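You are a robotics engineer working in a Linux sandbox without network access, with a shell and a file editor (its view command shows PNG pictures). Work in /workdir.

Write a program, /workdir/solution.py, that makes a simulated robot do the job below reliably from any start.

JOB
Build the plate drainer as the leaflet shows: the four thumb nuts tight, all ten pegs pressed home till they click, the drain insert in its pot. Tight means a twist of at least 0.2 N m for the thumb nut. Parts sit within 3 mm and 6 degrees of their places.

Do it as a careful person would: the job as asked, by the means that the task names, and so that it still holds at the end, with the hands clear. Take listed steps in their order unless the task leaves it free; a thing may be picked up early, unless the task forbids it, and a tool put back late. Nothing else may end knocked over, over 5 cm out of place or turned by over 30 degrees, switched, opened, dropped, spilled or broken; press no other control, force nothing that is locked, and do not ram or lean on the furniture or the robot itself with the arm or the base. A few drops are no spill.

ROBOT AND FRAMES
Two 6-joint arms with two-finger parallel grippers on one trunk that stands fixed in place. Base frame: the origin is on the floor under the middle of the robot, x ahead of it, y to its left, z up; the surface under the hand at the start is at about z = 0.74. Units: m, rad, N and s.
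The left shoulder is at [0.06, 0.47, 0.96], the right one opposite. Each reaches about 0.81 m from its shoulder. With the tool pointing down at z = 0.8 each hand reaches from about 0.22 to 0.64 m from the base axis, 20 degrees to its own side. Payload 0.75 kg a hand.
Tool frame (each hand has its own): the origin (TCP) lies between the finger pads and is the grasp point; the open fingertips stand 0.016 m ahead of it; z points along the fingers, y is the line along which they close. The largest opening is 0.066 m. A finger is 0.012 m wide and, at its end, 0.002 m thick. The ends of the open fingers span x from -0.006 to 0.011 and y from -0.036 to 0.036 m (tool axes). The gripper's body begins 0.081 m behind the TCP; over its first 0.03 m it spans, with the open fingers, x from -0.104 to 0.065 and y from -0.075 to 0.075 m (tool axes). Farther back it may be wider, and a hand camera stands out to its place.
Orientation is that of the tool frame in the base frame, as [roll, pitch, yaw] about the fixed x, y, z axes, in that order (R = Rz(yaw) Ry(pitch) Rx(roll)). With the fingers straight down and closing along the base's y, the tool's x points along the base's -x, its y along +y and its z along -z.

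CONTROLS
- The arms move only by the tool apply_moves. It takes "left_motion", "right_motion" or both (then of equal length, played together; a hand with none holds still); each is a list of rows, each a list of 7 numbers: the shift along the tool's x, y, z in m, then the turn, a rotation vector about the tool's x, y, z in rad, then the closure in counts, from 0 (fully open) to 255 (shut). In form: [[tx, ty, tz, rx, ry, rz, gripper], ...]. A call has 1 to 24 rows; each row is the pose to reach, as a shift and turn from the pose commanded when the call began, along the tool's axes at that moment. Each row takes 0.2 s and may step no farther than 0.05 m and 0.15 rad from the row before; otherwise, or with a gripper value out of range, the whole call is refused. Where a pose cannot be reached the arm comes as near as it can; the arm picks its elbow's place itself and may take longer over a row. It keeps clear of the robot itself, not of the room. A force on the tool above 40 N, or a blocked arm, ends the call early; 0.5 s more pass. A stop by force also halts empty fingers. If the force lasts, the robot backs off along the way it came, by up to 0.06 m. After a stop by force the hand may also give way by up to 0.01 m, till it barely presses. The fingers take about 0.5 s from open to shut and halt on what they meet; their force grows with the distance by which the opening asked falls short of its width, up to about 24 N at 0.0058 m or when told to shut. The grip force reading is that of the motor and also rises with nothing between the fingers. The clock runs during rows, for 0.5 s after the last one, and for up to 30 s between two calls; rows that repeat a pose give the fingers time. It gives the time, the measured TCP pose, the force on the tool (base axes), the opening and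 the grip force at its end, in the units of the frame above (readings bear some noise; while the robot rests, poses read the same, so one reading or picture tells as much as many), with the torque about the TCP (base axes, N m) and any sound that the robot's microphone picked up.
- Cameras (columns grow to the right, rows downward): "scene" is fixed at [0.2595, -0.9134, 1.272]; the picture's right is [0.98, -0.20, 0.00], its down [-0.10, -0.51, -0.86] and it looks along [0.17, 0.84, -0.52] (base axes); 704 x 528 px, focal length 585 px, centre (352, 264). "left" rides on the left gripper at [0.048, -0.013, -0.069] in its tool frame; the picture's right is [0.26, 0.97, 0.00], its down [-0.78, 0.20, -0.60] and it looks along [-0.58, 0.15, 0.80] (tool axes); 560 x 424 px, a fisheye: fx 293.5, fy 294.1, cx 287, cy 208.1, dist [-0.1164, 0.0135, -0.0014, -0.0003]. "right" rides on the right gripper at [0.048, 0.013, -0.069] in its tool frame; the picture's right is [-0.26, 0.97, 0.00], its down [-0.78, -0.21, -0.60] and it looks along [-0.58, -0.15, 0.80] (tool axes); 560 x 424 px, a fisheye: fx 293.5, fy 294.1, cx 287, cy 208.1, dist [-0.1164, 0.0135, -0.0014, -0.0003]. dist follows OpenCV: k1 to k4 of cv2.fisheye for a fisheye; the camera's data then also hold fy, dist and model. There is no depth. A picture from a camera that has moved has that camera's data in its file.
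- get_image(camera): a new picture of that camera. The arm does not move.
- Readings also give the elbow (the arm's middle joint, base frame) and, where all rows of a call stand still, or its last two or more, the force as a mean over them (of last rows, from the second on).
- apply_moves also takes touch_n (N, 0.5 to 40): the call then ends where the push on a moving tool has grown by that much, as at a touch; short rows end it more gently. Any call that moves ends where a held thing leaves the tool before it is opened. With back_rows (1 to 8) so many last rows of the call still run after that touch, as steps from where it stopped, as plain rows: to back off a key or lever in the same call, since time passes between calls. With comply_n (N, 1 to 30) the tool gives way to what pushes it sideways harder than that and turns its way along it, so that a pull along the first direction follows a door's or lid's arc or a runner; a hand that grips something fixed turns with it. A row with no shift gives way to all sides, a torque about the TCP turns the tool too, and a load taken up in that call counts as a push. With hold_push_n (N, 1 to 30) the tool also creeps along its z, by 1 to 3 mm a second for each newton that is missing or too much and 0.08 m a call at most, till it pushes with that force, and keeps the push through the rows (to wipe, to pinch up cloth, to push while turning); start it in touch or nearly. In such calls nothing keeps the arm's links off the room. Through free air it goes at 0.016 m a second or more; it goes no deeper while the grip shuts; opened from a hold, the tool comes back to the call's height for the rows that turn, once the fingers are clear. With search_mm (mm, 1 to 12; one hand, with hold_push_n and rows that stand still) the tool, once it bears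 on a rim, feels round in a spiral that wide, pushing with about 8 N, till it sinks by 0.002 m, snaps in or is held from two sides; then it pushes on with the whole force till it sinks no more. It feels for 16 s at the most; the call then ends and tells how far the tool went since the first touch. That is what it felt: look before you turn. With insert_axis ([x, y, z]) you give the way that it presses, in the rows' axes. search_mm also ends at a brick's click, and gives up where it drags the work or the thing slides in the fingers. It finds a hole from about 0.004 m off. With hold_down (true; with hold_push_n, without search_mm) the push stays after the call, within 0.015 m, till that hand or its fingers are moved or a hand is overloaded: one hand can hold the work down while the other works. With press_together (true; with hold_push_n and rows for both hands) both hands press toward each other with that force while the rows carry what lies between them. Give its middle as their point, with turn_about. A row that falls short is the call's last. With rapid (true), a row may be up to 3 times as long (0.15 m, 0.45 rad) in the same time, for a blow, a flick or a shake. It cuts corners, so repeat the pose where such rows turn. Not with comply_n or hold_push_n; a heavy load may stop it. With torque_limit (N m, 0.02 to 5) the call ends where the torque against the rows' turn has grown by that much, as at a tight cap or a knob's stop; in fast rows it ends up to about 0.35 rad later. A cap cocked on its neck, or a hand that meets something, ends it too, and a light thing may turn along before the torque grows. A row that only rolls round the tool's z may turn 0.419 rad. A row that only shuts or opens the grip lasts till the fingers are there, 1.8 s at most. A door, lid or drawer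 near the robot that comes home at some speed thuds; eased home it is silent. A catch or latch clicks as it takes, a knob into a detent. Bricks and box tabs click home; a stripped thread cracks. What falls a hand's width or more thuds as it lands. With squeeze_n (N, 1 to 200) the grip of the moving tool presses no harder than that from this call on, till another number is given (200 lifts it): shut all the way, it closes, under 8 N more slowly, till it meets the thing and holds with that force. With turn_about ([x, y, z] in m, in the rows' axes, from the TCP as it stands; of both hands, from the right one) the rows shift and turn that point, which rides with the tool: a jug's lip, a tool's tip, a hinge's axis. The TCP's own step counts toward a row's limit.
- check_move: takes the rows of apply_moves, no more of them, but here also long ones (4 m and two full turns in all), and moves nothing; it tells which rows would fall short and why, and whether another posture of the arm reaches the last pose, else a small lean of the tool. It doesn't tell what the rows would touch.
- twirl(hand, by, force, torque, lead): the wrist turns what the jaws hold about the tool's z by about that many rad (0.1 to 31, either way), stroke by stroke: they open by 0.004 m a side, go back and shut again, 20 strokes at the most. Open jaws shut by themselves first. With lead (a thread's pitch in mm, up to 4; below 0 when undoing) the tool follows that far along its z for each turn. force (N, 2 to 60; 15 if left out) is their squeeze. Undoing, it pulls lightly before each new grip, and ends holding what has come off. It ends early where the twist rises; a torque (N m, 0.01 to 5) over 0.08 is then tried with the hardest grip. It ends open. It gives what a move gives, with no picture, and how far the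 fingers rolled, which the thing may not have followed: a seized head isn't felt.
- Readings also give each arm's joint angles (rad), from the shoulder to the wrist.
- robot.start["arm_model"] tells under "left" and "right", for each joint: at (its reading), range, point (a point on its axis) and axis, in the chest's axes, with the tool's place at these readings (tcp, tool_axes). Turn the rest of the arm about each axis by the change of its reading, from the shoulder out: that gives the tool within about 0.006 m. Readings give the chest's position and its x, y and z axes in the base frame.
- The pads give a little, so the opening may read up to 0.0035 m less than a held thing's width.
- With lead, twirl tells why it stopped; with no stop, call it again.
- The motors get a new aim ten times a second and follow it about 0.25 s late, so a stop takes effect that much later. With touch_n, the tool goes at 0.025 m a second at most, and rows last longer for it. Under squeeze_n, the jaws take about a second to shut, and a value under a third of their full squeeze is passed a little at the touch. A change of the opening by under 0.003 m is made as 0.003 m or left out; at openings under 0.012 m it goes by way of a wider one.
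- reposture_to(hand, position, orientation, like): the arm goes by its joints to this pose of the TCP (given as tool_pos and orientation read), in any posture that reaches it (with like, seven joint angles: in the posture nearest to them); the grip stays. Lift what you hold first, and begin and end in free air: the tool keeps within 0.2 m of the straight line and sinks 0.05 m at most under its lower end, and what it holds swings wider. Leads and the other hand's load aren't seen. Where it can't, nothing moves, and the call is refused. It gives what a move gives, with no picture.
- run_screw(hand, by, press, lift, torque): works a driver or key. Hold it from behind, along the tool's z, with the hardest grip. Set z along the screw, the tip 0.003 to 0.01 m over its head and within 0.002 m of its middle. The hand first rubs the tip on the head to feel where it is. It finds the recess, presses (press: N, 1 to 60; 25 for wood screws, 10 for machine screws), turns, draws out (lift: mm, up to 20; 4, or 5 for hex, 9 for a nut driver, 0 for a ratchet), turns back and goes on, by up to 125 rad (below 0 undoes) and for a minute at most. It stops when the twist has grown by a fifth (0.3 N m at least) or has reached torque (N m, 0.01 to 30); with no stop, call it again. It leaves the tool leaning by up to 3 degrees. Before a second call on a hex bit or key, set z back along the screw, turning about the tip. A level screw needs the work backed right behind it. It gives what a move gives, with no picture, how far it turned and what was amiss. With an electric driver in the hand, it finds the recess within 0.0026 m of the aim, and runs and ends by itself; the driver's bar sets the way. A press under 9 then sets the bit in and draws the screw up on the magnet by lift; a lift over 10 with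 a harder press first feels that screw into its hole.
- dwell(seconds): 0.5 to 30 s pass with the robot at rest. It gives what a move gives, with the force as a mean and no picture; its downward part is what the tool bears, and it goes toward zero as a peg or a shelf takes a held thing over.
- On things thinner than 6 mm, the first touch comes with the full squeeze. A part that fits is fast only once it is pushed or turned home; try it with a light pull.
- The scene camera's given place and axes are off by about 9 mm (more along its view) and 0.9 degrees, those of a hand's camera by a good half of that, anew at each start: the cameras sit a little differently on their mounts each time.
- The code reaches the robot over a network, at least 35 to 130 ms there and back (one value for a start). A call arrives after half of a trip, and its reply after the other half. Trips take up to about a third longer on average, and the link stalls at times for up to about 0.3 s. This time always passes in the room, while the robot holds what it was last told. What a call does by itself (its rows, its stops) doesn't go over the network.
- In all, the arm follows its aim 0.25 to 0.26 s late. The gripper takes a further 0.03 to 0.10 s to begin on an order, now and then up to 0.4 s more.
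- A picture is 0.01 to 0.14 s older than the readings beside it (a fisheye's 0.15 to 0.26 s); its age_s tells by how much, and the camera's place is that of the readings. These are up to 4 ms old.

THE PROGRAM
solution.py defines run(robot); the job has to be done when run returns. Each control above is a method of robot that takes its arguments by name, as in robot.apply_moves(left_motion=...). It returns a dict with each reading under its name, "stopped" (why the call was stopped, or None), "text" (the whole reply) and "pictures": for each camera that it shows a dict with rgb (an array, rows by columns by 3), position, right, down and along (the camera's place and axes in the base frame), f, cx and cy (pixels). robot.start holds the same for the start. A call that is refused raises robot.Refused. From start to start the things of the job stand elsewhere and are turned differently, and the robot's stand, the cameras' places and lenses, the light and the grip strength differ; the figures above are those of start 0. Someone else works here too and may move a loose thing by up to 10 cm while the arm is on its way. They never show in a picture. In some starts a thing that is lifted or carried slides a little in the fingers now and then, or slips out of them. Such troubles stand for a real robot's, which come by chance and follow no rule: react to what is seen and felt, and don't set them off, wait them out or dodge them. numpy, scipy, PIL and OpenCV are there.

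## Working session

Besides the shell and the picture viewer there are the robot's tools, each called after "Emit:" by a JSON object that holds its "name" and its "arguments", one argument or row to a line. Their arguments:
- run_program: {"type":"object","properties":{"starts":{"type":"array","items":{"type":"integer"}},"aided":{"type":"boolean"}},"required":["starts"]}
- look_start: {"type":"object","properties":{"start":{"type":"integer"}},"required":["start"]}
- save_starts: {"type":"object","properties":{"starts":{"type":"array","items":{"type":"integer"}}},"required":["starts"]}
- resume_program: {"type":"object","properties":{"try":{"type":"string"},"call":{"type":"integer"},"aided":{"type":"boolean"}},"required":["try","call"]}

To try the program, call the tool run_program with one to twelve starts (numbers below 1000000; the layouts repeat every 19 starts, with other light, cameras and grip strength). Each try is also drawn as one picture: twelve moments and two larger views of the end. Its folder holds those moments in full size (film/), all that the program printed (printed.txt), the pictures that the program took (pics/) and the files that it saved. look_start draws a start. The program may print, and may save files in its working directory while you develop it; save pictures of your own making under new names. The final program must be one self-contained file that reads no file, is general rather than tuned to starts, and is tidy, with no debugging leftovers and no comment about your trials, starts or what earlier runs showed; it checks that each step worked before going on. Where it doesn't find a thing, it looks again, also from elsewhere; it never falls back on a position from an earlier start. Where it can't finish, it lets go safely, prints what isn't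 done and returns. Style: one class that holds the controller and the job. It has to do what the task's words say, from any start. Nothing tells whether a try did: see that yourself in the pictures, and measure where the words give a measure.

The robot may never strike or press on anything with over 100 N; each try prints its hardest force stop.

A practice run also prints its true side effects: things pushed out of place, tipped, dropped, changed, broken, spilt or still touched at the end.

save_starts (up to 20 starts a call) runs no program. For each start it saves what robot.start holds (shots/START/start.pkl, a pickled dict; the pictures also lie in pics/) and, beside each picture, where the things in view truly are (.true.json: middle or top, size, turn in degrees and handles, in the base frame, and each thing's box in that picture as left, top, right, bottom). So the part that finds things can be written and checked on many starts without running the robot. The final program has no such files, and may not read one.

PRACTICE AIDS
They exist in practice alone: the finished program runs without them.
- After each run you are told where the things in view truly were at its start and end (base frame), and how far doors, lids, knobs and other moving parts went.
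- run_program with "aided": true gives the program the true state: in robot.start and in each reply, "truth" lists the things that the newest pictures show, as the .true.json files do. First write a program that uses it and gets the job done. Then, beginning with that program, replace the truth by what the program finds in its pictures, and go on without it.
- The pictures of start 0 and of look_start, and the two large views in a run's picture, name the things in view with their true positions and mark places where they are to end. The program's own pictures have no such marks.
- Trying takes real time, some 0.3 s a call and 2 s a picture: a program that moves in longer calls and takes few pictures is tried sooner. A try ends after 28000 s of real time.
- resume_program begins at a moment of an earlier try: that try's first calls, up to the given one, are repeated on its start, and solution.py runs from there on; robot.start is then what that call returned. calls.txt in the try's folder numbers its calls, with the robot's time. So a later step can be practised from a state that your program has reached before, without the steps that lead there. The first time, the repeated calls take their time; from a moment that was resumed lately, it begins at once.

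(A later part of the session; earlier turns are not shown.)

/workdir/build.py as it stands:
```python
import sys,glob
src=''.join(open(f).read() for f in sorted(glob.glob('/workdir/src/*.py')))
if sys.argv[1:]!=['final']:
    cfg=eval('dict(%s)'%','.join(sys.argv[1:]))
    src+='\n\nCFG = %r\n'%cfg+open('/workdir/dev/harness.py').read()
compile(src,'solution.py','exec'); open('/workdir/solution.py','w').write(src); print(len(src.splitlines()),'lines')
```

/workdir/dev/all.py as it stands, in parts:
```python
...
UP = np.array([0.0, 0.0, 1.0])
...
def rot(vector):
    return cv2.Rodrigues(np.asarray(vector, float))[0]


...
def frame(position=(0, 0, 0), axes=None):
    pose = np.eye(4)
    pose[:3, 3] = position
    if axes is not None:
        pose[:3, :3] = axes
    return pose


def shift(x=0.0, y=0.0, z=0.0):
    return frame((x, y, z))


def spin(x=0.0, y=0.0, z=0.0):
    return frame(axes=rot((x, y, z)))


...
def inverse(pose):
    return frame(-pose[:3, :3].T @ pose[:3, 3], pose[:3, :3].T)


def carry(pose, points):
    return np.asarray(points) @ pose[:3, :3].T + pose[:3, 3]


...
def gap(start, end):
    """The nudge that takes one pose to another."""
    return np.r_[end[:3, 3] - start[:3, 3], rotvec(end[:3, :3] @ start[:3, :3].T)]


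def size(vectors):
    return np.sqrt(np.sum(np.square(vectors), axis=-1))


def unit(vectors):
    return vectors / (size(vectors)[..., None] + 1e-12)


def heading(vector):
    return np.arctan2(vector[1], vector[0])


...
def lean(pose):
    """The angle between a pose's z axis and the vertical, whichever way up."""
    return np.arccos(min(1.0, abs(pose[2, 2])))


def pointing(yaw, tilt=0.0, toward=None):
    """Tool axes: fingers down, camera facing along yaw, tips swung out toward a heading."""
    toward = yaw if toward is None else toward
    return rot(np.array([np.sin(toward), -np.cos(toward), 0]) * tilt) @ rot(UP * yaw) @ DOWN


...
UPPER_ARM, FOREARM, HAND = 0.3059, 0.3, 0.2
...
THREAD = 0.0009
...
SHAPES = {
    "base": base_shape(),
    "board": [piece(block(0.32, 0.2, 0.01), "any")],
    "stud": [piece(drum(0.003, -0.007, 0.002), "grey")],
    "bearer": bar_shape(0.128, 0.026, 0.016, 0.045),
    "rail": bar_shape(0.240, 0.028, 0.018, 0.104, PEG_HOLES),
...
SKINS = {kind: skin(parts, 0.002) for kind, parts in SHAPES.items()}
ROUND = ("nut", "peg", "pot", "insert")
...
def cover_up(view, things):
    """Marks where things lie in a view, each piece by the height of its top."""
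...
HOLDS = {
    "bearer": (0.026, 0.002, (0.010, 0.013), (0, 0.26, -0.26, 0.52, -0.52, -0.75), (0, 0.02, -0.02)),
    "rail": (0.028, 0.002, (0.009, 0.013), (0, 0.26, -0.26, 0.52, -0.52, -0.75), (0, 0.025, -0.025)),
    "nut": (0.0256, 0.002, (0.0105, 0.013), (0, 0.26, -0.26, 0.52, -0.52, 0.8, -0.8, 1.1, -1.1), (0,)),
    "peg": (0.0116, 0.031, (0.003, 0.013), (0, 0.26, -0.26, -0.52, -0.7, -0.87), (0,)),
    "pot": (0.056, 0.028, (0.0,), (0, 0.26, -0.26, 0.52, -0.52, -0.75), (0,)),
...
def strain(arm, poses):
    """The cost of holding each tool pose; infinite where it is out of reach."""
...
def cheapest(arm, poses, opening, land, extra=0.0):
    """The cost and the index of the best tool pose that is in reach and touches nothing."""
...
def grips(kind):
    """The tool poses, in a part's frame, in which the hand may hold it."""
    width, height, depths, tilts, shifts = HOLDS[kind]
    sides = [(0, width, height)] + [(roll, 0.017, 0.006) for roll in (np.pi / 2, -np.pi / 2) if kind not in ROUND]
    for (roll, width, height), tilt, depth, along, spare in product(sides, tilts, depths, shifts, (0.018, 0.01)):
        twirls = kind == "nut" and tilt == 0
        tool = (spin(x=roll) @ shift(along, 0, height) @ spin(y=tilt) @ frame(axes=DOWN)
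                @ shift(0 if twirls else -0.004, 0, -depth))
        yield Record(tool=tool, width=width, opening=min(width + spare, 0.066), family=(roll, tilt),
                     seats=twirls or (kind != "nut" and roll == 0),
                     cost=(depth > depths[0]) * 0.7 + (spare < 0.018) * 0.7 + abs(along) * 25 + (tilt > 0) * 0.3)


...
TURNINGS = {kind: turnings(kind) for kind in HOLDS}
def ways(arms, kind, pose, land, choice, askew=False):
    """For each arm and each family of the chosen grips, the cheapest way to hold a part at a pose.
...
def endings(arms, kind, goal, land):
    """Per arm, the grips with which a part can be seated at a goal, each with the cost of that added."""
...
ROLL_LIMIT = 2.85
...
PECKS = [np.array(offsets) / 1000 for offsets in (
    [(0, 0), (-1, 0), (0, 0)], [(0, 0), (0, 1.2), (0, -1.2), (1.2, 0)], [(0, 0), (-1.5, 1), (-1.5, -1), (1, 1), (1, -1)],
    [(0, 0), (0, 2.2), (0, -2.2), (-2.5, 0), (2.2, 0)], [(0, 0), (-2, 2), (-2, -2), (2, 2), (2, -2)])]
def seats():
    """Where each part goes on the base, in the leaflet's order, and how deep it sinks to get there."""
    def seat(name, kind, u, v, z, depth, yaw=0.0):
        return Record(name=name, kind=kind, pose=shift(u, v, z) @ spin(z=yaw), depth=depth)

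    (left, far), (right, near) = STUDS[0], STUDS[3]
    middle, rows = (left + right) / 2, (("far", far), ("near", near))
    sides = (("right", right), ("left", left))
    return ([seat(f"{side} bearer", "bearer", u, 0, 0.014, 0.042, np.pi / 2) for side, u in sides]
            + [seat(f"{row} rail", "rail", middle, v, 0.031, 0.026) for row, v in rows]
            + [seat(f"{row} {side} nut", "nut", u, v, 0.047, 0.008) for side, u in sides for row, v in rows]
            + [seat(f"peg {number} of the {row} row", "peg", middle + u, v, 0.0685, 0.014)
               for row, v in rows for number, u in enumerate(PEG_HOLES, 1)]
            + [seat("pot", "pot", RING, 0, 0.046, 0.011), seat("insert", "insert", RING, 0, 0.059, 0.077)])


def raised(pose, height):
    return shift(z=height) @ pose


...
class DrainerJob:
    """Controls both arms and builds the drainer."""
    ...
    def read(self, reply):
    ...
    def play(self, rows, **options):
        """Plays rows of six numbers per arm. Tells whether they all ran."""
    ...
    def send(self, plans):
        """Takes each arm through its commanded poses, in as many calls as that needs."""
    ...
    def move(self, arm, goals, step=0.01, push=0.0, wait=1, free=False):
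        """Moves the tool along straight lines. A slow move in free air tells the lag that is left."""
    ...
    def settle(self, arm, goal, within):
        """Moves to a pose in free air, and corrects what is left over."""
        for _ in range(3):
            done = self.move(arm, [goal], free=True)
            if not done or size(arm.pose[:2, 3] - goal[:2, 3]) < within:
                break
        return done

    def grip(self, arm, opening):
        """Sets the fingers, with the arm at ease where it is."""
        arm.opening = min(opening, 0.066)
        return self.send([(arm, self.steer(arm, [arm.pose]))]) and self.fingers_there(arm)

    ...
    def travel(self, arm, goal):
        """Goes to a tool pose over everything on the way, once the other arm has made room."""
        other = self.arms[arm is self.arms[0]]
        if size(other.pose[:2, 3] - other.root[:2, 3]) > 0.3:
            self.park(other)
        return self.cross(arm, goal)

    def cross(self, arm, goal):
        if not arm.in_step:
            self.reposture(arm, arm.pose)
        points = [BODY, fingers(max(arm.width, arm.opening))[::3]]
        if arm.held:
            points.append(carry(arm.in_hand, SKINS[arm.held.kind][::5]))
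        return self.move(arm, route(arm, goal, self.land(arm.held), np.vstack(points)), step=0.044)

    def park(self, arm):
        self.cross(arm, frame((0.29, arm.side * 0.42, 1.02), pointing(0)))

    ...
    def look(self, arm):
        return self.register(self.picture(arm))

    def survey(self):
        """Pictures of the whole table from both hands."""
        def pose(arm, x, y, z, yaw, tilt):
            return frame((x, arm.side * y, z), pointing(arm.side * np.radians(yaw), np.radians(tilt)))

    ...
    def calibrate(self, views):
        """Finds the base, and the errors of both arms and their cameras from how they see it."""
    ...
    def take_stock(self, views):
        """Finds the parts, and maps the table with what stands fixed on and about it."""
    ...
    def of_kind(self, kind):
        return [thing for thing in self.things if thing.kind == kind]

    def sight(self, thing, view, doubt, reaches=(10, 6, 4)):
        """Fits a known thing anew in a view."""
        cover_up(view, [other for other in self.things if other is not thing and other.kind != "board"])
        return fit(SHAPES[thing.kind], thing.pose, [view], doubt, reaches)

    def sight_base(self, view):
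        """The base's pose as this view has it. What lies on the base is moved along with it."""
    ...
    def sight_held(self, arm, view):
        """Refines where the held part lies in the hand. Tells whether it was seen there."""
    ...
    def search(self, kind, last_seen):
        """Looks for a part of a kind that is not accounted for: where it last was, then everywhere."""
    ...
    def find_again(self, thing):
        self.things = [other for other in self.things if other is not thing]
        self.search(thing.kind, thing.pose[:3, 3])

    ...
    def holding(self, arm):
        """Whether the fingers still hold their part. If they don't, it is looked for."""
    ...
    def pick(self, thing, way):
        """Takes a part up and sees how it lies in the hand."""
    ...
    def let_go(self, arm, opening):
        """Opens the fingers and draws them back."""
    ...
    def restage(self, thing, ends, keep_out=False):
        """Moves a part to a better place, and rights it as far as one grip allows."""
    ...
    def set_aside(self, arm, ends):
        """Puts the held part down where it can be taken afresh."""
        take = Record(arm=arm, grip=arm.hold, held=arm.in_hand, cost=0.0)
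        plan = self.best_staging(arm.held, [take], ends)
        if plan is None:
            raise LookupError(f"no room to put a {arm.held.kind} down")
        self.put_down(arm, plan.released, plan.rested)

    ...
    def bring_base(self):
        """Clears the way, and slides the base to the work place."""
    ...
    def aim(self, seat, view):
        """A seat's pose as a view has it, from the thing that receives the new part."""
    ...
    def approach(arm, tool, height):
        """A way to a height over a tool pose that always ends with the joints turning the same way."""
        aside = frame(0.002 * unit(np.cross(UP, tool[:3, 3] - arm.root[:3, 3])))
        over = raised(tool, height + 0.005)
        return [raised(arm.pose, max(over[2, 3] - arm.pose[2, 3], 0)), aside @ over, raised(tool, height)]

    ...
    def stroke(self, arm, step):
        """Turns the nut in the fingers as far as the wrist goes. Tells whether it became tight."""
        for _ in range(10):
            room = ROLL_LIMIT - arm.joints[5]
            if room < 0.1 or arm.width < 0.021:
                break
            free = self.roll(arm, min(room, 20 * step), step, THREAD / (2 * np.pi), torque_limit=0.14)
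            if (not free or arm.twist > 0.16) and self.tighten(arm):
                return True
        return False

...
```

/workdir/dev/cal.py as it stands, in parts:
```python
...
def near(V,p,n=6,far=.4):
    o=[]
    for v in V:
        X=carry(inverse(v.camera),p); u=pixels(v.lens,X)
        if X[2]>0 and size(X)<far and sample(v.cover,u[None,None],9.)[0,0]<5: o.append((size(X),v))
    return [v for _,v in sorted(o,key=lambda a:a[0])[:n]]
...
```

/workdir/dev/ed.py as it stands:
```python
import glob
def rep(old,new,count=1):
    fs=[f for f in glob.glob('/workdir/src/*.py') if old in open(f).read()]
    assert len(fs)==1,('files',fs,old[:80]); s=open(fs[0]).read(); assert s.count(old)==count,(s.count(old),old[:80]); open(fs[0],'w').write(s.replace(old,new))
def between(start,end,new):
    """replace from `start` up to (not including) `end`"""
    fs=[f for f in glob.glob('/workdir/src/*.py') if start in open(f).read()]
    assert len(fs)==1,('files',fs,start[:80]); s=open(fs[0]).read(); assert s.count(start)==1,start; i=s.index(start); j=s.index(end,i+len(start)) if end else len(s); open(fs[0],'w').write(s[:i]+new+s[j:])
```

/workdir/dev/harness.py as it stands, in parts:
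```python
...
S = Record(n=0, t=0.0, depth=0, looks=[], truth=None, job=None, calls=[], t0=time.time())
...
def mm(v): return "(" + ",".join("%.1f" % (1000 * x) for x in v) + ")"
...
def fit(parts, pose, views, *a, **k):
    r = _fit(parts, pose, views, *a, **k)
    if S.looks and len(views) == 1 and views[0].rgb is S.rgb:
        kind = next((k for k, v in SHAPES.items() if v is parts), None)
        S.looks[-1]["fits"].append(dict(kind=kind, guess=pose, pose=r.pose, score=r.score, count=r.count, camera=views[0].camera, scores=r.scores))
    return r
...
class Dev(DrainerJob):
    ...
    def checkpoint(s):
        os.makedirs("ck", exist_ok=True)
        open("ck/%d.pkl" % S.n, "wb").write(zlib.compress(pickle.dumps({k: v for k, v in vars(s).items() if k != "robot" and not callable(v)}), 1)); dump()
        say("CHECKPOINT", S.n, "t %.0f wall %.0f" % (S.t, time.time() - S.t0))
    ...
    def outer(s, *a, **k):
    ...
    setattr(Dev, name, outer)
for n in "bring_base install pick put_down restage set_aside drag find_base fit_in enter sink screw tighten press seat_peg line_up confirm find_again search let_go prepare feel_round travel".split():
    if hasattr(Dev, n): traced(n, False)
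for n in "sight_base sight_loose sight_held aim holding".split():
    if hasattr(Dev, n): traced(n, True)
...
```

View /workdir/v/s.png

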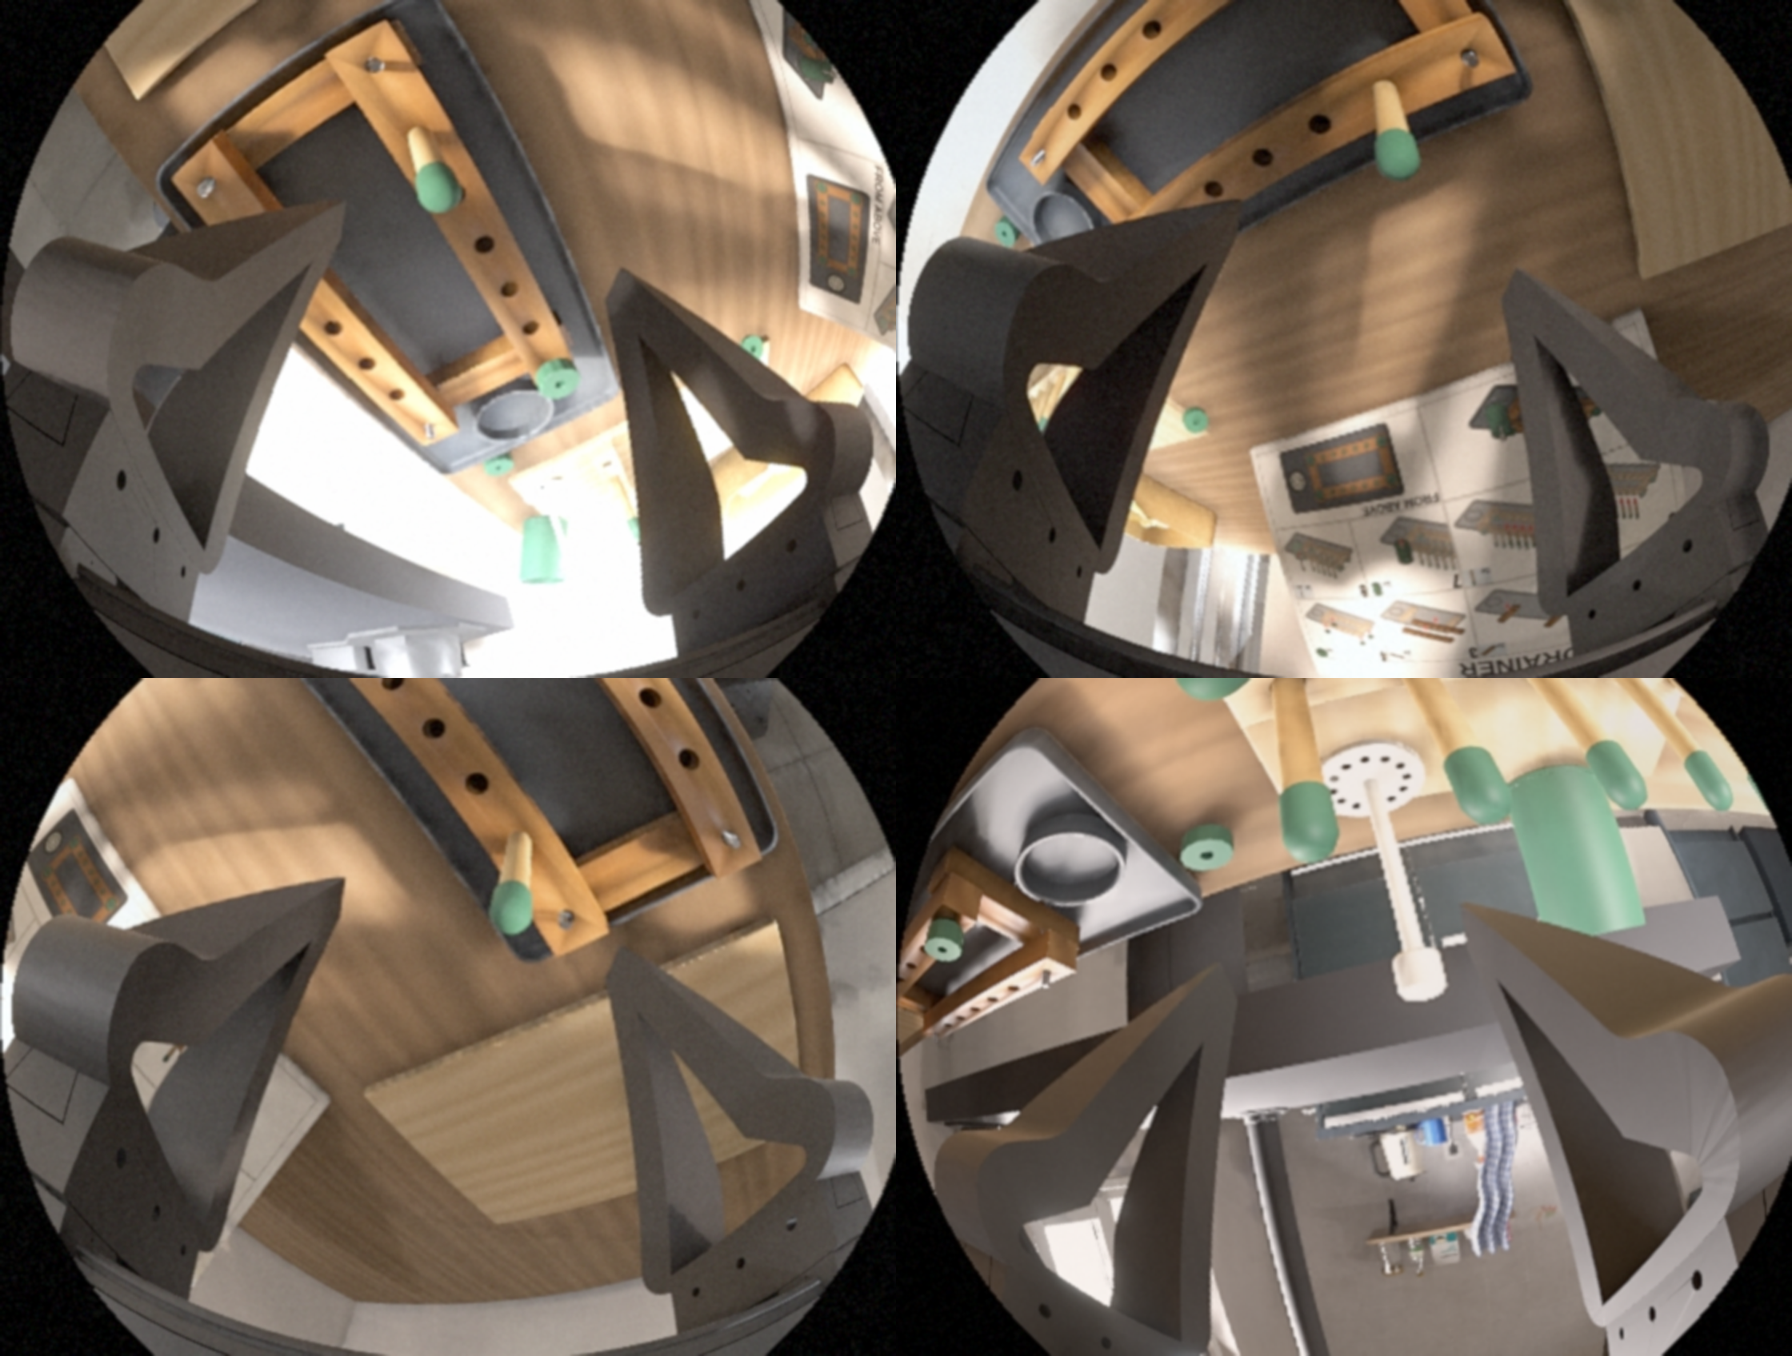

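```bash
cd /workdir; cat > ex/x.py <<'E'
arm=next(a for a in job.arms if a.held); peg=arm.held; seat=job.open_seats[0]
job.let_go(arm,.03)
def see(a):
    v=job.look(a); goal=job.aim(seat,v); r=job.sight(peg,v,[.002,.002,.004,.03,.03,.02],(14,8,4)); peg.pose=r.pose
    print('peg rel seat',mm(r.pose[:3,3]-goal[:3,3]),'axis',mm(r.pose[:3,2]),'s%.2f'%r.score,[t['centre'] for t in S.truth if t['name']=='plate peg' and t['centre'][1]>-.1]); return goal
see(arm)
L=job.arms[0]; L.opening=0
top=carry(peg.pose,[0,0,.0425]); axes=pointing(heading(top-L.root[:3,3])+np.pi)
def tool(): return frame(carry(peg.pose,[0,0,.0425]),axes)@shift(-.004,0,-.0158)
tools=np.array([frame(top,pointing(y))@shift(-.004,0,-.0158) for y in np.arange(0,6.28,.3)]); axes=tools[strain(L,tools).argmin()][:3,:3]
L.opening=.04; job.travel(L,raised(tool(),.025)); see(L); L.opening=0
t=tool(); job.move(L,job.approach(L,t,.004),free=True); print('hover',mm(L.pose[:3,3]-t[:3,3]))
job.checkpoint()
for push in (0,4,7,10,13,16,19,22,25,28):
    job.heard=''
    job.move(L,[frame((*t[:2,3],min(t[2,3],L.pose[2,3])-.001),axes)],step=.003,push=push,wait=2)
    print(push,mm(L.pose[:3,3]-t[:3,3]),np.round(S.calls[-1][3]['left_wrist_force']),job.heard)
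    if job.heard: break
job.move(L,[raised(L.pose,.03)]); job.grip(L,.04); see(L)
E
python3 build.py "resume='/workdir/runs/027_start19/ck/228.pkl'" "script='/workdir/ex/x.py'"; grep -n "^ *228 \|^228" runs/027_start19/calls.txt | head; tail -3 runs/027_start19/calls.txt
```

```text
1786 lines
228:228 351.1 s apply_moves
300 483.9 s apply_moves
301 488.5 s apply_moves
302 490.8 s apply_moves
```

Emit:
{"name": "resume_program", "arguments": {
  "try": "027_start19",
  "call": 228,
  "aided": true
}}

```text
start 19: the program ran to its end; ended at 374 s after 16 calls; force stops 0; side effects: none; picture: runs/028_start19/film.png
truly, at the start (base frame, m): drainer base middle [0.523, -0.039, 0.764], turned -96.0 degrees; short bearer middle [0.327, -0.031, 0.748], turned 66.0 degrees; peg rail middle [0.477, 0.285, 0.759], turned -2.0 degrees; short bearer middle [0.554, 0.216, 0.758], turned -2.0 degrees; peg rail middle [0.52, 0.363, 0.759], turned 11.0 degrees; cutlery pot middle [0.312, -0.386, 0.786], turned 99.0 degrees; drain insert middle [0.354, -0.294, 0.8], turned 57.0 degrees; thumb nut middle [0.447, -0.513, 0.747], turned -42.0 degrees; thumb nut middle [0.337, -0.21, 0.747], turned -84.0 degrees; thumb nut middle [0.608, -0.245, 0.751], turned -2.0 degrees; thumb nut middle [0.396, -0.486, 0.747], turned 95.0 degrees; plate peg middle [0.425, -0.279, 0.792], turned -90.0 degrees; plate peg middle [0.425, -0.317, 0.792], turned -90.0 degrees; plate peg middle [0.425, -0.355, 0.792], turned -90.0 degrees; plate peg middle [0.425, -0.393, 0.792], turned -90.0 degrees; plate peg middle [0.425, -0.431, 0.792], turned -90.0 degrees
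truly, at the end (base frame, m): drainer base middle [0.379, -0.022, 0.764], turned -91.0 degrees; short bearer middle [0.377, -0.088, 0.754], turned -1.0 degrees; peg rail middle [0.335, 0.017, 0.771], turned -91.0 degrees; short bearer middle [0.381, 0.121, 0.754], turned -1.0 degrees; peg rail middle [0.424, 0.015, 0.771], turned -91.0 degrees; cutlery pot middle [0.312, -0.386, 0.786], turned 99.0 degrees; drain insert middle [0.354, -0.294, 0.8], turned 57.0 degrees; thumb nut middle [0.447, -0.513, 0.747], turned -42.0 degrees; thumb nut middle [0.337, -0.21, 0.747], turned -84.0 degrees; thumb nut middle [0.608, -0.245, 0.751], turned -2.0 degrees; thumb nut middle [0.423, -0.089, 0.787], turned 116.0 degrees; plate peg middle [0.425, 0.08, 0.809], turned 164.0 degrees; plate peg middle [0.425, -0.317, 0.792], turned -90.0 degrees; plate peg middle [0.425, -0.355, 0.792], turned -90.0 degrees; plate peg middle [0.425, -0.393, 0.792], turned -90.0 degrees; plate peg middle [0.425, -0.431, 0.792], turned -90.0 degrees
peg rel seat (-1.5,-0.8,13.9) axis (-1.9,-4.4,1000.0) s0.75 [[0.425, 0.08, 0.821]]
peg rel seat (-1.2,-0.6,13.3) axis (-7.1,1.4,1000.0) s0.82 [[0.425, 0.08, 0.821]]
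hover (1.0,-0.3,2.5)
0 (1.1,-0.7,-0.4) [ 10. -10.  -0.] 
4 (-0.2,0.5,-3.3) [ 10. -10.   1.] 
7 (-0.0,1.3,-7.9) [-5.  6.  7.] 
10 (0.4,1.4,-8.6) [ 8. -8. 10.] 
13 (1.1,0.8,-13.7) [ 4. -4. 17.] snap
peg rel seat (-1.1,-1.9,10.6) axis (-6.8,-13.2,999.9) s0.63 [[0.425, 0.08, 0.809]]
calls 244 sim 374 wall 98
```

```bash
cd /workdir; cat > src/g_fit.py <<'E'

    # ------------------------------------------------------------ starting parts on their seats

    def aim(self, seat, view):
        """A seat's pose as a view has it, from the thing that receives the new part."""
        base = self.sight_base(view)
        if base is None:
            return None
        goal = base @ seat.pose
        hosts = [thing for thing in self.of_kind({"peg": "rail", "insert": "pot"}.get(seat.kind)) if thing.seat]
        host = min(hosts, key=lambda thing: size(thing.pose[:3, 3] - goal[:3, 3]), default=None)
        cover_up(view, [thing for thing in self.things if thing is not host and thing.kind in HOLDS])
        if host:
            guess = base @ host.seat.pose
            result = fit(SHAPES[host.kind], guess, [view], [0.001, 0.001, 0.0007, 0.01, 0.005, 0.005], (8, 4))
        elif seat.kind == "nut":
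            guess = goal
            result = fit(SHAPES["stud"], guess, [view], [0.001, 0.001, 0.0001, 0.001, 0.001, 0.001], (7, 4))
        else:
            return goal
        return result.pose @ inverse(guess) @ goal if result.score > 0.4 and result.count > 4 else goal

    def tool_for(self, arm, goal, near):
        """The tool pose, nearest to a given one, that puts the held part at a goal."""
        kind, part = arm.held.kind, near @ arm.in_hand
        if kind == "nut":
            axes = rot(np.cross(near[:3, 2], -UP)) @ near[:3, :3]
            return frame(goal[:3, 3] - axes @ arm.in_hand[:3, 3], axes)
        if kind in ROUND:
            axes = Rotation.align_vectors([goal[:3, 2]], [part[:3, 2]])[0].as_matrix() @ part[:3, :3]
            return frame(goal[:3, 3], axes) @ inverse(arm.in_hand)
        return goal @ spin(z=np.pi * (goal[:3, 0] @ part[:3, 0] < 0)) @ inverse(arm.in_hand)

    def aside(self, seat):
        """The shift toward the base's middle from which a bar does not hide its studs."""
        across = seat.pose[:3, 1] * np.sign(seat.pose[:3, 1] @ seat.pose[:3, 3])
        return frame(-0.035 * (seat.kind not in ROUND) * self.base.pose[:3, :3] @ across)

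    @staticmethod
    def approach(arm, tool, height):
        """A way to a height over a tool pose that always ends with the joints turning the same way."""
        beside = frame(0.002 * unit(np.cross(UP, tool[:3, 3] - arm.root[:3, 3])))
        over = raised(tool, height + 0.005)
        return [raised(arm.pose, max(over[2, 3] - arm.pose[2, 3], 0)), beside @ over, raised(tool, height)]

    def line_up(self, arm, seat, tool):
        """Brings the held part over its seat. Gives the tool pose that would seat it, as seen from there."""
        height = seat.depth + (0.006 if seat.kind == "peg" else 0.011)
        for _ in range(4):
            self.move(arm, self.approach(arm, self.aside(seat) @ tool, height), free=True)
            if not self.holding(arm):
                return None
            view = self.look(arm)
            goal = self.aim(seat, view) if self.sight_held(arm, view) else None
            if goal is None:
                return None
            tool, earlier = self.tool_for(arm, goal, tool), tool
            miss = gap(earlier, tool)
            if strain(arm, tool[None])[0] == np.inf:
                return None
            if size(miss[:2]) < 0.005 and size(miss[3:]) < 0.07:
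                break
        if seat.kind not in ROUND:
            self.move(arm, self.approach(arm, tool, height), free=True)
        return tool

    def enter(self, arm, seat, tool, offsets):
        """Tries the held part on its seat at some offsets. Tells whether it found its way in."""
        outward = unit((tool[:3, 3] - arm.root[:3, 3]) * [1, 1, 0])
        for out, across in offsets:
            mouth = frame(out * outward + across * np.cross(UP, outward)) @ raised(tool, seat.depth)
            self.move(arm, self.approach(arm, mouth, 0.002) + [raised(mouth, -0.004)], step=0.0035)
            if arm.pose[2, 3] < mouth[2, 3] - (0.001 if seat.kind == "nut" else 0.002):
                return True
        return False

    def wiggle(self, arm):
        """Circles the held part in a small spiral, by the wrist alone."""
        angles = np.arange(1, 13) * 2 * np.pi / 5.6
        radii = np.linspace(0.001, 0.003, 12) / size(arm.in_hand[:3, 3] + UP * HAND)
        centre = arm.command
        self.send([(arm, [centre @ shift(z=-HAND) @ spin(r * np.cos(a), r * np.sin(a)) @ shift(z=HAND)
                          for r, a in zip(radii, angles)] + [centre])])

    def sink(self, arm, tool):
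        """Slides a part that has found its way in down to a tool pose. Tells whether it got there."""
        for _ in range(3 + int((arm.pose[2, 3] - tool[2, 3]) / 0.012)):
            height = max(tool[2, 3] - 0.002, arm.pose[2, 3] - 0.014)
            self.move(arm, [frame((*arm.pose[:2, 3], height), tool[:3, :3])], step=0.005)
            if arm.pose[2, 3] > height + 0.0045:
                self.wiggle(arm)
            if arm.pose[2, 3] < tool[2, 3] + 0.0025:
                return True
        return False

    def fit_in(self, arm, seat, ends):
        """Brings the held part to its seat, starts it there and lets it go."""
        thing, kind = arm.held, seat.kind
        goal = self.base.pose @ seat.pose
        tools = goal @ TURNINGS[kind] @ inverse(arm.in_hand)
        cost, index = cheapest(arm, tools, arm.hold.width + 0.002, self.land(thing))
        tool = self.tool_for(arm, goal, tools[index])
        if cost < np.inf:
            self.travel(arm, self.aside(seat) @ raised(tool, seat.depth + 0.024))
        for offsets in PECKS * int(cost < np.inf):
            tool = self.line_up(arm, seat, tool)
            if tool is None:
                break
            self.heard = ""
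            if self.enter(arm, seat, tool, offsets):
                if kind == "nut":
                    self.stroke(arm, 0.41)
                    arm.held, thing.pose = None, raised(self.base.pose @ seat.pose, 0.005)
                    return
                if self.sink(arm, raised(tool, 0.007 * (kind == "peg"))) or kind == "peg":
                    thing.pose = raised(self.base.pose @ seat.pose, arm.pose[2, 3] - tool[2, 3])
                    return self.let_go(arm, arm.hold.width + 0.012)
            self.move(arm, [raised(arm.pose, tool[2, 3] + seat.depth + 0.015 - arm.pose[2, 3])], step=0.006)
        if self.holding(arm):
            self.set_aside(arm, ends)

    def fetch(self, seat):
        """Takes the handiest loose part of its kind to a seat, or else to a place where it is handier."""
        kind, land = seat.kind, self.land()
        loose = sorted((thing for thing in self.of_kind(kind) if not thing.seat),
                       key=lambda thing: size(thing.pose[:2, 3] - self.base.pose[:2, 3]))
        if not loose:
            return self.search(kind, self.base.pose[:3, 3])
        ends = endings(self.arms, kind, self.base.pose @ seat.pose, land)
        options = [(way, thing) for thing in loose[:4]
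                   for way in ways(self.arms, kind, thing.pose, land, lambda arm: ends[arm.name], True)[:1]]
        if not options:
            return self.restage(min(loose, key=lambda thing: lean(thing.pose)), ends)
        way, thing = min(options, key=lambda option: option[0].cost)
        if self.pick(thing, way):
            self.fit_in(way.arm, seat, ends)

    # ------------------------------------------------------------ making parts fast

    def standing(self, arm, thing, seat):
        """Looks how high over its seat a part stands. If it is not there, it is looked for."""
        view = self.look(arm)
        goal = self.aim(seat, view)
        if goal is not None:
            cover_up(view, [other for other in self.things if other is not thing and other.kind in HOLDS])
            tilt = 0.005 if seat.kind == "nut" else 0.02
            best = max((fit(SHAPES[seat.kind], raised(goal, height), [view], [0.001, 0.001, 0.002, tilt, tilt, 0.01])
                        for height in np.arange(0, seat.depth, 0.004)), key=lambda result: result.score)
            if best.score > 0.38 and size(best.pose[:2, 3] - goal[:2, 3]) < 0.004:
                thing.pose = best.pose
                return best.pose[2, 3] - goal[2, 3]
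        self.move(arm, [raised(arm.pose, 0.03)])
        return self.find_again(thing)

    def hand_over(self, thing, opening):
        """The arm that is over a part, or is brought there."""
        place = thing.pose[:3, 3]
        arm = min(self.arms, key=lambda arm: size(arm.pose[:2, 3] - place[:2]))
        if size(arm.pose[:2, 3] - place[:2]) > 0.04:
            arm = min(self.arms, key=lambda arm: size(arm.root[:2, 3] - place[:2]))
            arm.opening = opening
            top = carry(thing.pose, SKINS[thing.kind])[:, 2].max()
            self.travel(arm, frame((*place[:2], top + 0.04), pointing(heading(place - arm.root[:3, 3]))))
        return arm

    def roll(self, arm, angle, step=0.41, lead=0.0, **options):
        count = int(abs(angle) / step) + 1
        return self.play([(arm, np.outer(np.arange(1, count + 1) / count, [0, 0, lead * angle, 0, 0, angle]))],
                         **options)

    def stroke(self, arm, step):
        """Turns the nut in the fingers as far as the wrist goes. Tells whether it became tight."""
        for _ in range(10):
            room = ROLL_LIMIT - arm.joints[5]
            if room < 0.1 or arm.width < 0.021:
                break
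            free = self.roll(arm, min(room, 20 * step), step, THREAD / (2 * np.pi), torque_limit=0.14)
            if (not free or arm.twist > 0.16) and self.tighten(arm):
                return True
        if arm.width < 0.021:
            self.move(arm, [raised(arm.pose, 0.025)])
        return False

    def tighten(self, arm):
        """Turns on in small steps while the nut resists, bearing down so that the base stays put."""
        twists = []
        while len(twists) < 14 and arm.joints[5] < ROLL_LIMIT + 0.05 and arm.width > 0.021:
            self.move(arm, [arm.pose @ spin(z=0.085)], push=5)
            twists.append(arm.twist)
            if len(twists) > 1 and max(twists[-2:]) < 0.12:
                break
            if sum(twist > 0.3 for twist in twists) > 1 or sum(twist > 0.26 for twist in twists) > 5:
                return True
        return False

    def screw(self, nut, seat):
        """Runs a nut down its stud, with a fresh look and grip for each stroke, till it is tight."""
        arm = self.hand_over(nut, 0.046)
        for _ in range(16):
            self.grip(arm, 0.046)
            self.roll(arm, -ROLL_LIMIT - arm.joints[5])
            left = self.standing(arm, nut, seat)
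            if left is None:
                return False
            axes = rot(np.cross(arm.pose[:3, 2], -UP)) @ arm.pose[:3, :3]
            tool = frame(nut.pose[:3, 3] + UP * max(0.007, 0.0105 - left), axes) @ shift(-0.002, -0.0012)
            self.settle(arm, tool, 0.0015)
            self.grip(arm, 0)
            if self.stroke(arm, 0.41 if left > 0.002 else 0.15):
                self.let_go(arm, 0.04)
                left = self.standing(arm, nut, seat)
                return left is not None and left < 0.0025
        self.let_go(arm, 0.04)
        return False

    def pressing(self, peg):
        """The arm and the tool pose with which shut fingertips touch the top of a peg's cap."""
        dome, land, options = carry(peg.pose, [0, 0, 0.0365]), self.land(peg), []
        for arm in self.arms:
            outward = heading(dome - arm.root[:3, 3])
            turns_and_tilts = np.array(list(product((0, 0.5, -0.5, 1.5, -1.5), (0, 0.1, 0.2, 0.3))))
            tools = np.array([frame(dome, pointing(outward + turn, tilt, outward)) @ shift(-0.004, 0, -0.0218)
                              for turn, tilt in turns_and_tilts])
            cost, index = cheapest(arm, tools, 0.004, land, np.abs(turns_and_tilts) @ (0.2, 4))
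            options.append((cost + 2 * (size(arm.pose[:2, 3] - dome[:2]) > 0.06), arm, tools[index]))
        return min(options, key=lambda option: option[0])[1:]

    def press(self, peg, seat):
        """Pushes a peg down by its cap, ever harder, till it clicks."""
        for attempt in range(3):
            arm, tool = self.pressing(peg)
            arm.opening = 0.036
            self.travel(arm, raised(tool, 0.022))
            left = self.standing(arm, peg, seat)
            if left is None:
                return False
            if left < 0.003 and (attempt or self.clicked()):
                return True
            tool = frame(carry(peg.pose, [0, 0, 0.0365]), tool[:3, :3]) @ shift(-0.004, 0, -0.0218)
            self.grip(arm, 0)
            self.move(arm, self.approach(arm, tool, 0.005), free=True)
            for push in (3, 9, 14, 19, 24, 29):
                height = min(arm.pose[2, 3] - 0.002, tool[2, 3] - left + 0.003)
                self.move(arm, [frame((*tool[:2, 3], height), tool[:3, :3])], step=0.004, push=push, wait=2)
                if self.clicked() or arm.pose[2, 3] < tool[2, 3] - left - 0.006:
                    break
            self.move(arm, [raised(arm.pose, 0.02)])
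            peg.pose = self.base.pose @ seat.pose
        return False

    def clicked(self):
        return "snap" in self.heard or "click" in self.heard

    def check(self, thing, seat):
        """Sees that a part which only has to lie in its place does so."""
        left = self.standing(self.hand_over(thing, 0.05), thing, seat)
        return left is not None and left < 0.003

    def install(self, seat):
        """Fills one seat."""
        make_fast = {"nut": self.screw, "peg": self.press}.get(seat.kind, self.check)
        for _ in range(10):
            self.fetch(seat)
            goal = self.base.pose @ seat.pose
            for thing in self.of_kind(seat.kind):
                if size(thing.pose[:2, 3] - goal[:2, 3]) < 0.005 and lean(thing.pose) < 0.1 and make_fast(thing, seat):
                    thing.pose, thing.seat = self.base.pose @ seat.pose, seat
                    return
        raise LookupError(f"the {seat.name} could not be fitted")

    def prepare(self):
        views = self.survey()
        self.calibrate(views)
        self.read(self.robot.dwell(seconds=0.5))
        self.take_stock(views)

    def run(self):
        try:
            self.prepare()
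            self.bring_base()
            while self.open_seats:
                self.install(self.open_seats[0])
                self.open_seats.pop(0)
        except (LookupError, self.robot.Refused) as trouble:
            print(f"Stopped: {trouble}. Not done:", ", ".join(seat.name for seat in self.open_seats))
        for arm in self.arms:
            self.park(arm)


def run(robot):
    DrainerJob(robot).run()
E
cat > dev/e1.py <<'E'
from ed import *
rep('middle + u, v, 0.0685, 0.014)','middle + u, v, 0.069, 0.0135)')
rep('''        for _ in range(10):
            self.fetch(seat)
            goal = self.base.pose @ seat.pose
            for thing in self.of_kind(seat.kind):
                if size(thing.pose[:2, 3] - goal[:2, 3]) < 0.005 and lean(thing.pose) < 0.1 and make_fast(thing, seat):
                    thing.pose, thing.seat = self.base.pose @ seat.pose, seat
                    return
''','''        failures = 0
        for _ in range(14):
            goal = self.base.pose @ seat.pose
            started = [thing for thing in self.of_kind(seat.kind)
                       if size(thing.pose[:2, 3] - goal[:2, 3]) < 0.005 and lean(thing.pose) < 0.1]
            if not started or failures % 3 == 2:
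                self.fetch(seat, started)
                failures = 0
            elif make_fast(started[0], seat):
                started[0].pose, started[0].seat = self.base.pose @ seat.pose, seat
                return
            else:
                failures += 1
''')
rep('failures % 3 == 2','failures == 2')
rep('''    def fetch(self, seat):''','''    def fetch(self, seat, stuck):''')
rep('''        loose = sorted((thing for thing in self.of_kind(kind) if not thing.seat),
                       key=''','''        loose = sorted(stuck or [thing for thing in self.of_kind(kind) if not thing.seat],
                       key=''')
rep('''                     cost=(depth > depths[0]) * 0.7 + (spare < 0.018) * 0.7 + abs(along) * 25 + (tilt > 0) * 0.3)''',
'''                     cost=(depth > depths[0]) * 0.7 + (spare < 0.018) * 0.7 + abs(along) * 25 + (tilt > 0) * 0.3
                     + (kind == "peg" and tilt < -0.6) * 3)''')
E
./py dev/e1.py
sed -i 's/fit_in enter sink screw tighten press seat_peg line_up confirm/fit_in enter sink screw tighten press check line_up/; s/prepare feel_round travel/prepare wiggle travel/; s/sight_held aim holding/sight_held aim holding standing/' dev/harness.py; sed -i 's/feel_round/wiggle/' dev/lg
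cat > ex/x.py <<'E'
job.open_seats=[s for s in seats() if s.name in('peg 1 of the far row','peg 3 of the far row','peg 5 of the far row','pot','insert')]
job.run()
E
python3 build.py "resume='/workdir/runs/027_start19/ck/217.pkl'" "script='/workdir/ex/x.py'"
```

```text
1851 lines
```

Emit:
{"name": "resume_program", "arguments": {
  "try": "027_start19",
  "call": 217,
  "aided": true
}}

```text
start 19: the program ran to its end; ended at 773 s after 249 calls; force stops 0; side effects: none; picture: runs/029_start19/film.png
truly, at the start (base frame, m): drainer base middle [0.523, -0.039, 0.764], turned -96.0 degrees; short bearer middle [0.327, -0.031, 0.748], turned 66.0 degrees; peg rail middle [0.477, 0.285, 0.759], turned -2.0 degrees; short bearer middle [0.554, 0.216, 0.758], turned -2.0 degrees; peg rail middle [0.52, 0.363, 0.759], turned 11.0 degrees; cutlery pot middle [0.312, -0.386, 0.786], turned 99.0 degrees; drain insert middle [0.354, -0.294, 0.8], turned 57.0 degrees; thumb nut middle [0.447, -0.513, 0.747], turned -42.0 degrees; thumb nut middle [0.337, -0.21, 0.747], turned -84.0 degrees; thumb nut middle [0.608, -0.245, 0.751], turned -2.0 degrees; thumb nut middle [0.396, -0.486, 0.747], turned 95.0 degrees; plate peg middle [0.425, -0.279, 0.792], turned -90.0 degrees; plate peg middle [0.425, -0.317, 0.792], turned -90.0 degrees; plate peg middle [0.425, -0.355, 0.792], turned -90.0 degrees; plate peg middle [0.425, -0.393, 0.792], turned -90.0 degrees; plate peg middle [0.425, -0.431, 0.792], turned -90.0 degrees
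truly, at the end (base frame, m): drainer base middle [0.379, -0.022, 0.764], turned -91.0 degrees; short bearer middle [0.377, -0.088, 0.754], turned -1.0 degrees; peg rail middle [0.335, 0.017, 0.771], turned -91.0 degrees; short bearer middle [0.381, 0.121, 0.754], turned -1.0 degrees; peg rail middle [0.424, 0.015, 0.771], turned -91.0 degrees; cutlery pot middle [0.377, -0.148, 0.786], turned -49.0 degrees; drain insert middle [0.377, -0.149, 0.8], turned 72.0 degrees; thumb nut middle [0.447, -0.513, 0.747], turned -42.0 degrees; thumb nut middle [0.337, -0.21, 0.747], turned -84.0 degrees; thumb nut middle [0.608, -0.245, 0.751], turned -2.0 degrees; thumb nut middle [0.423, -0.089, 0.787], turned 116.0 degrees; plate peg middle [0.426, 0.079, 0.809], turned 148.0 degrees; plate peg middle [0.425, -0.317, 0.792], turned -90.0 degrees; plate peg middle [0.424, 0.015, 0.809], turned -155.0 degrees; plate peg middle [0.425, -0.393, 0.792], turned -90.0 degrees; plate peg middle [0.425, -0.431, 0.792], turned -90.0 degrees
calls 466 sim 773 wall 800
```

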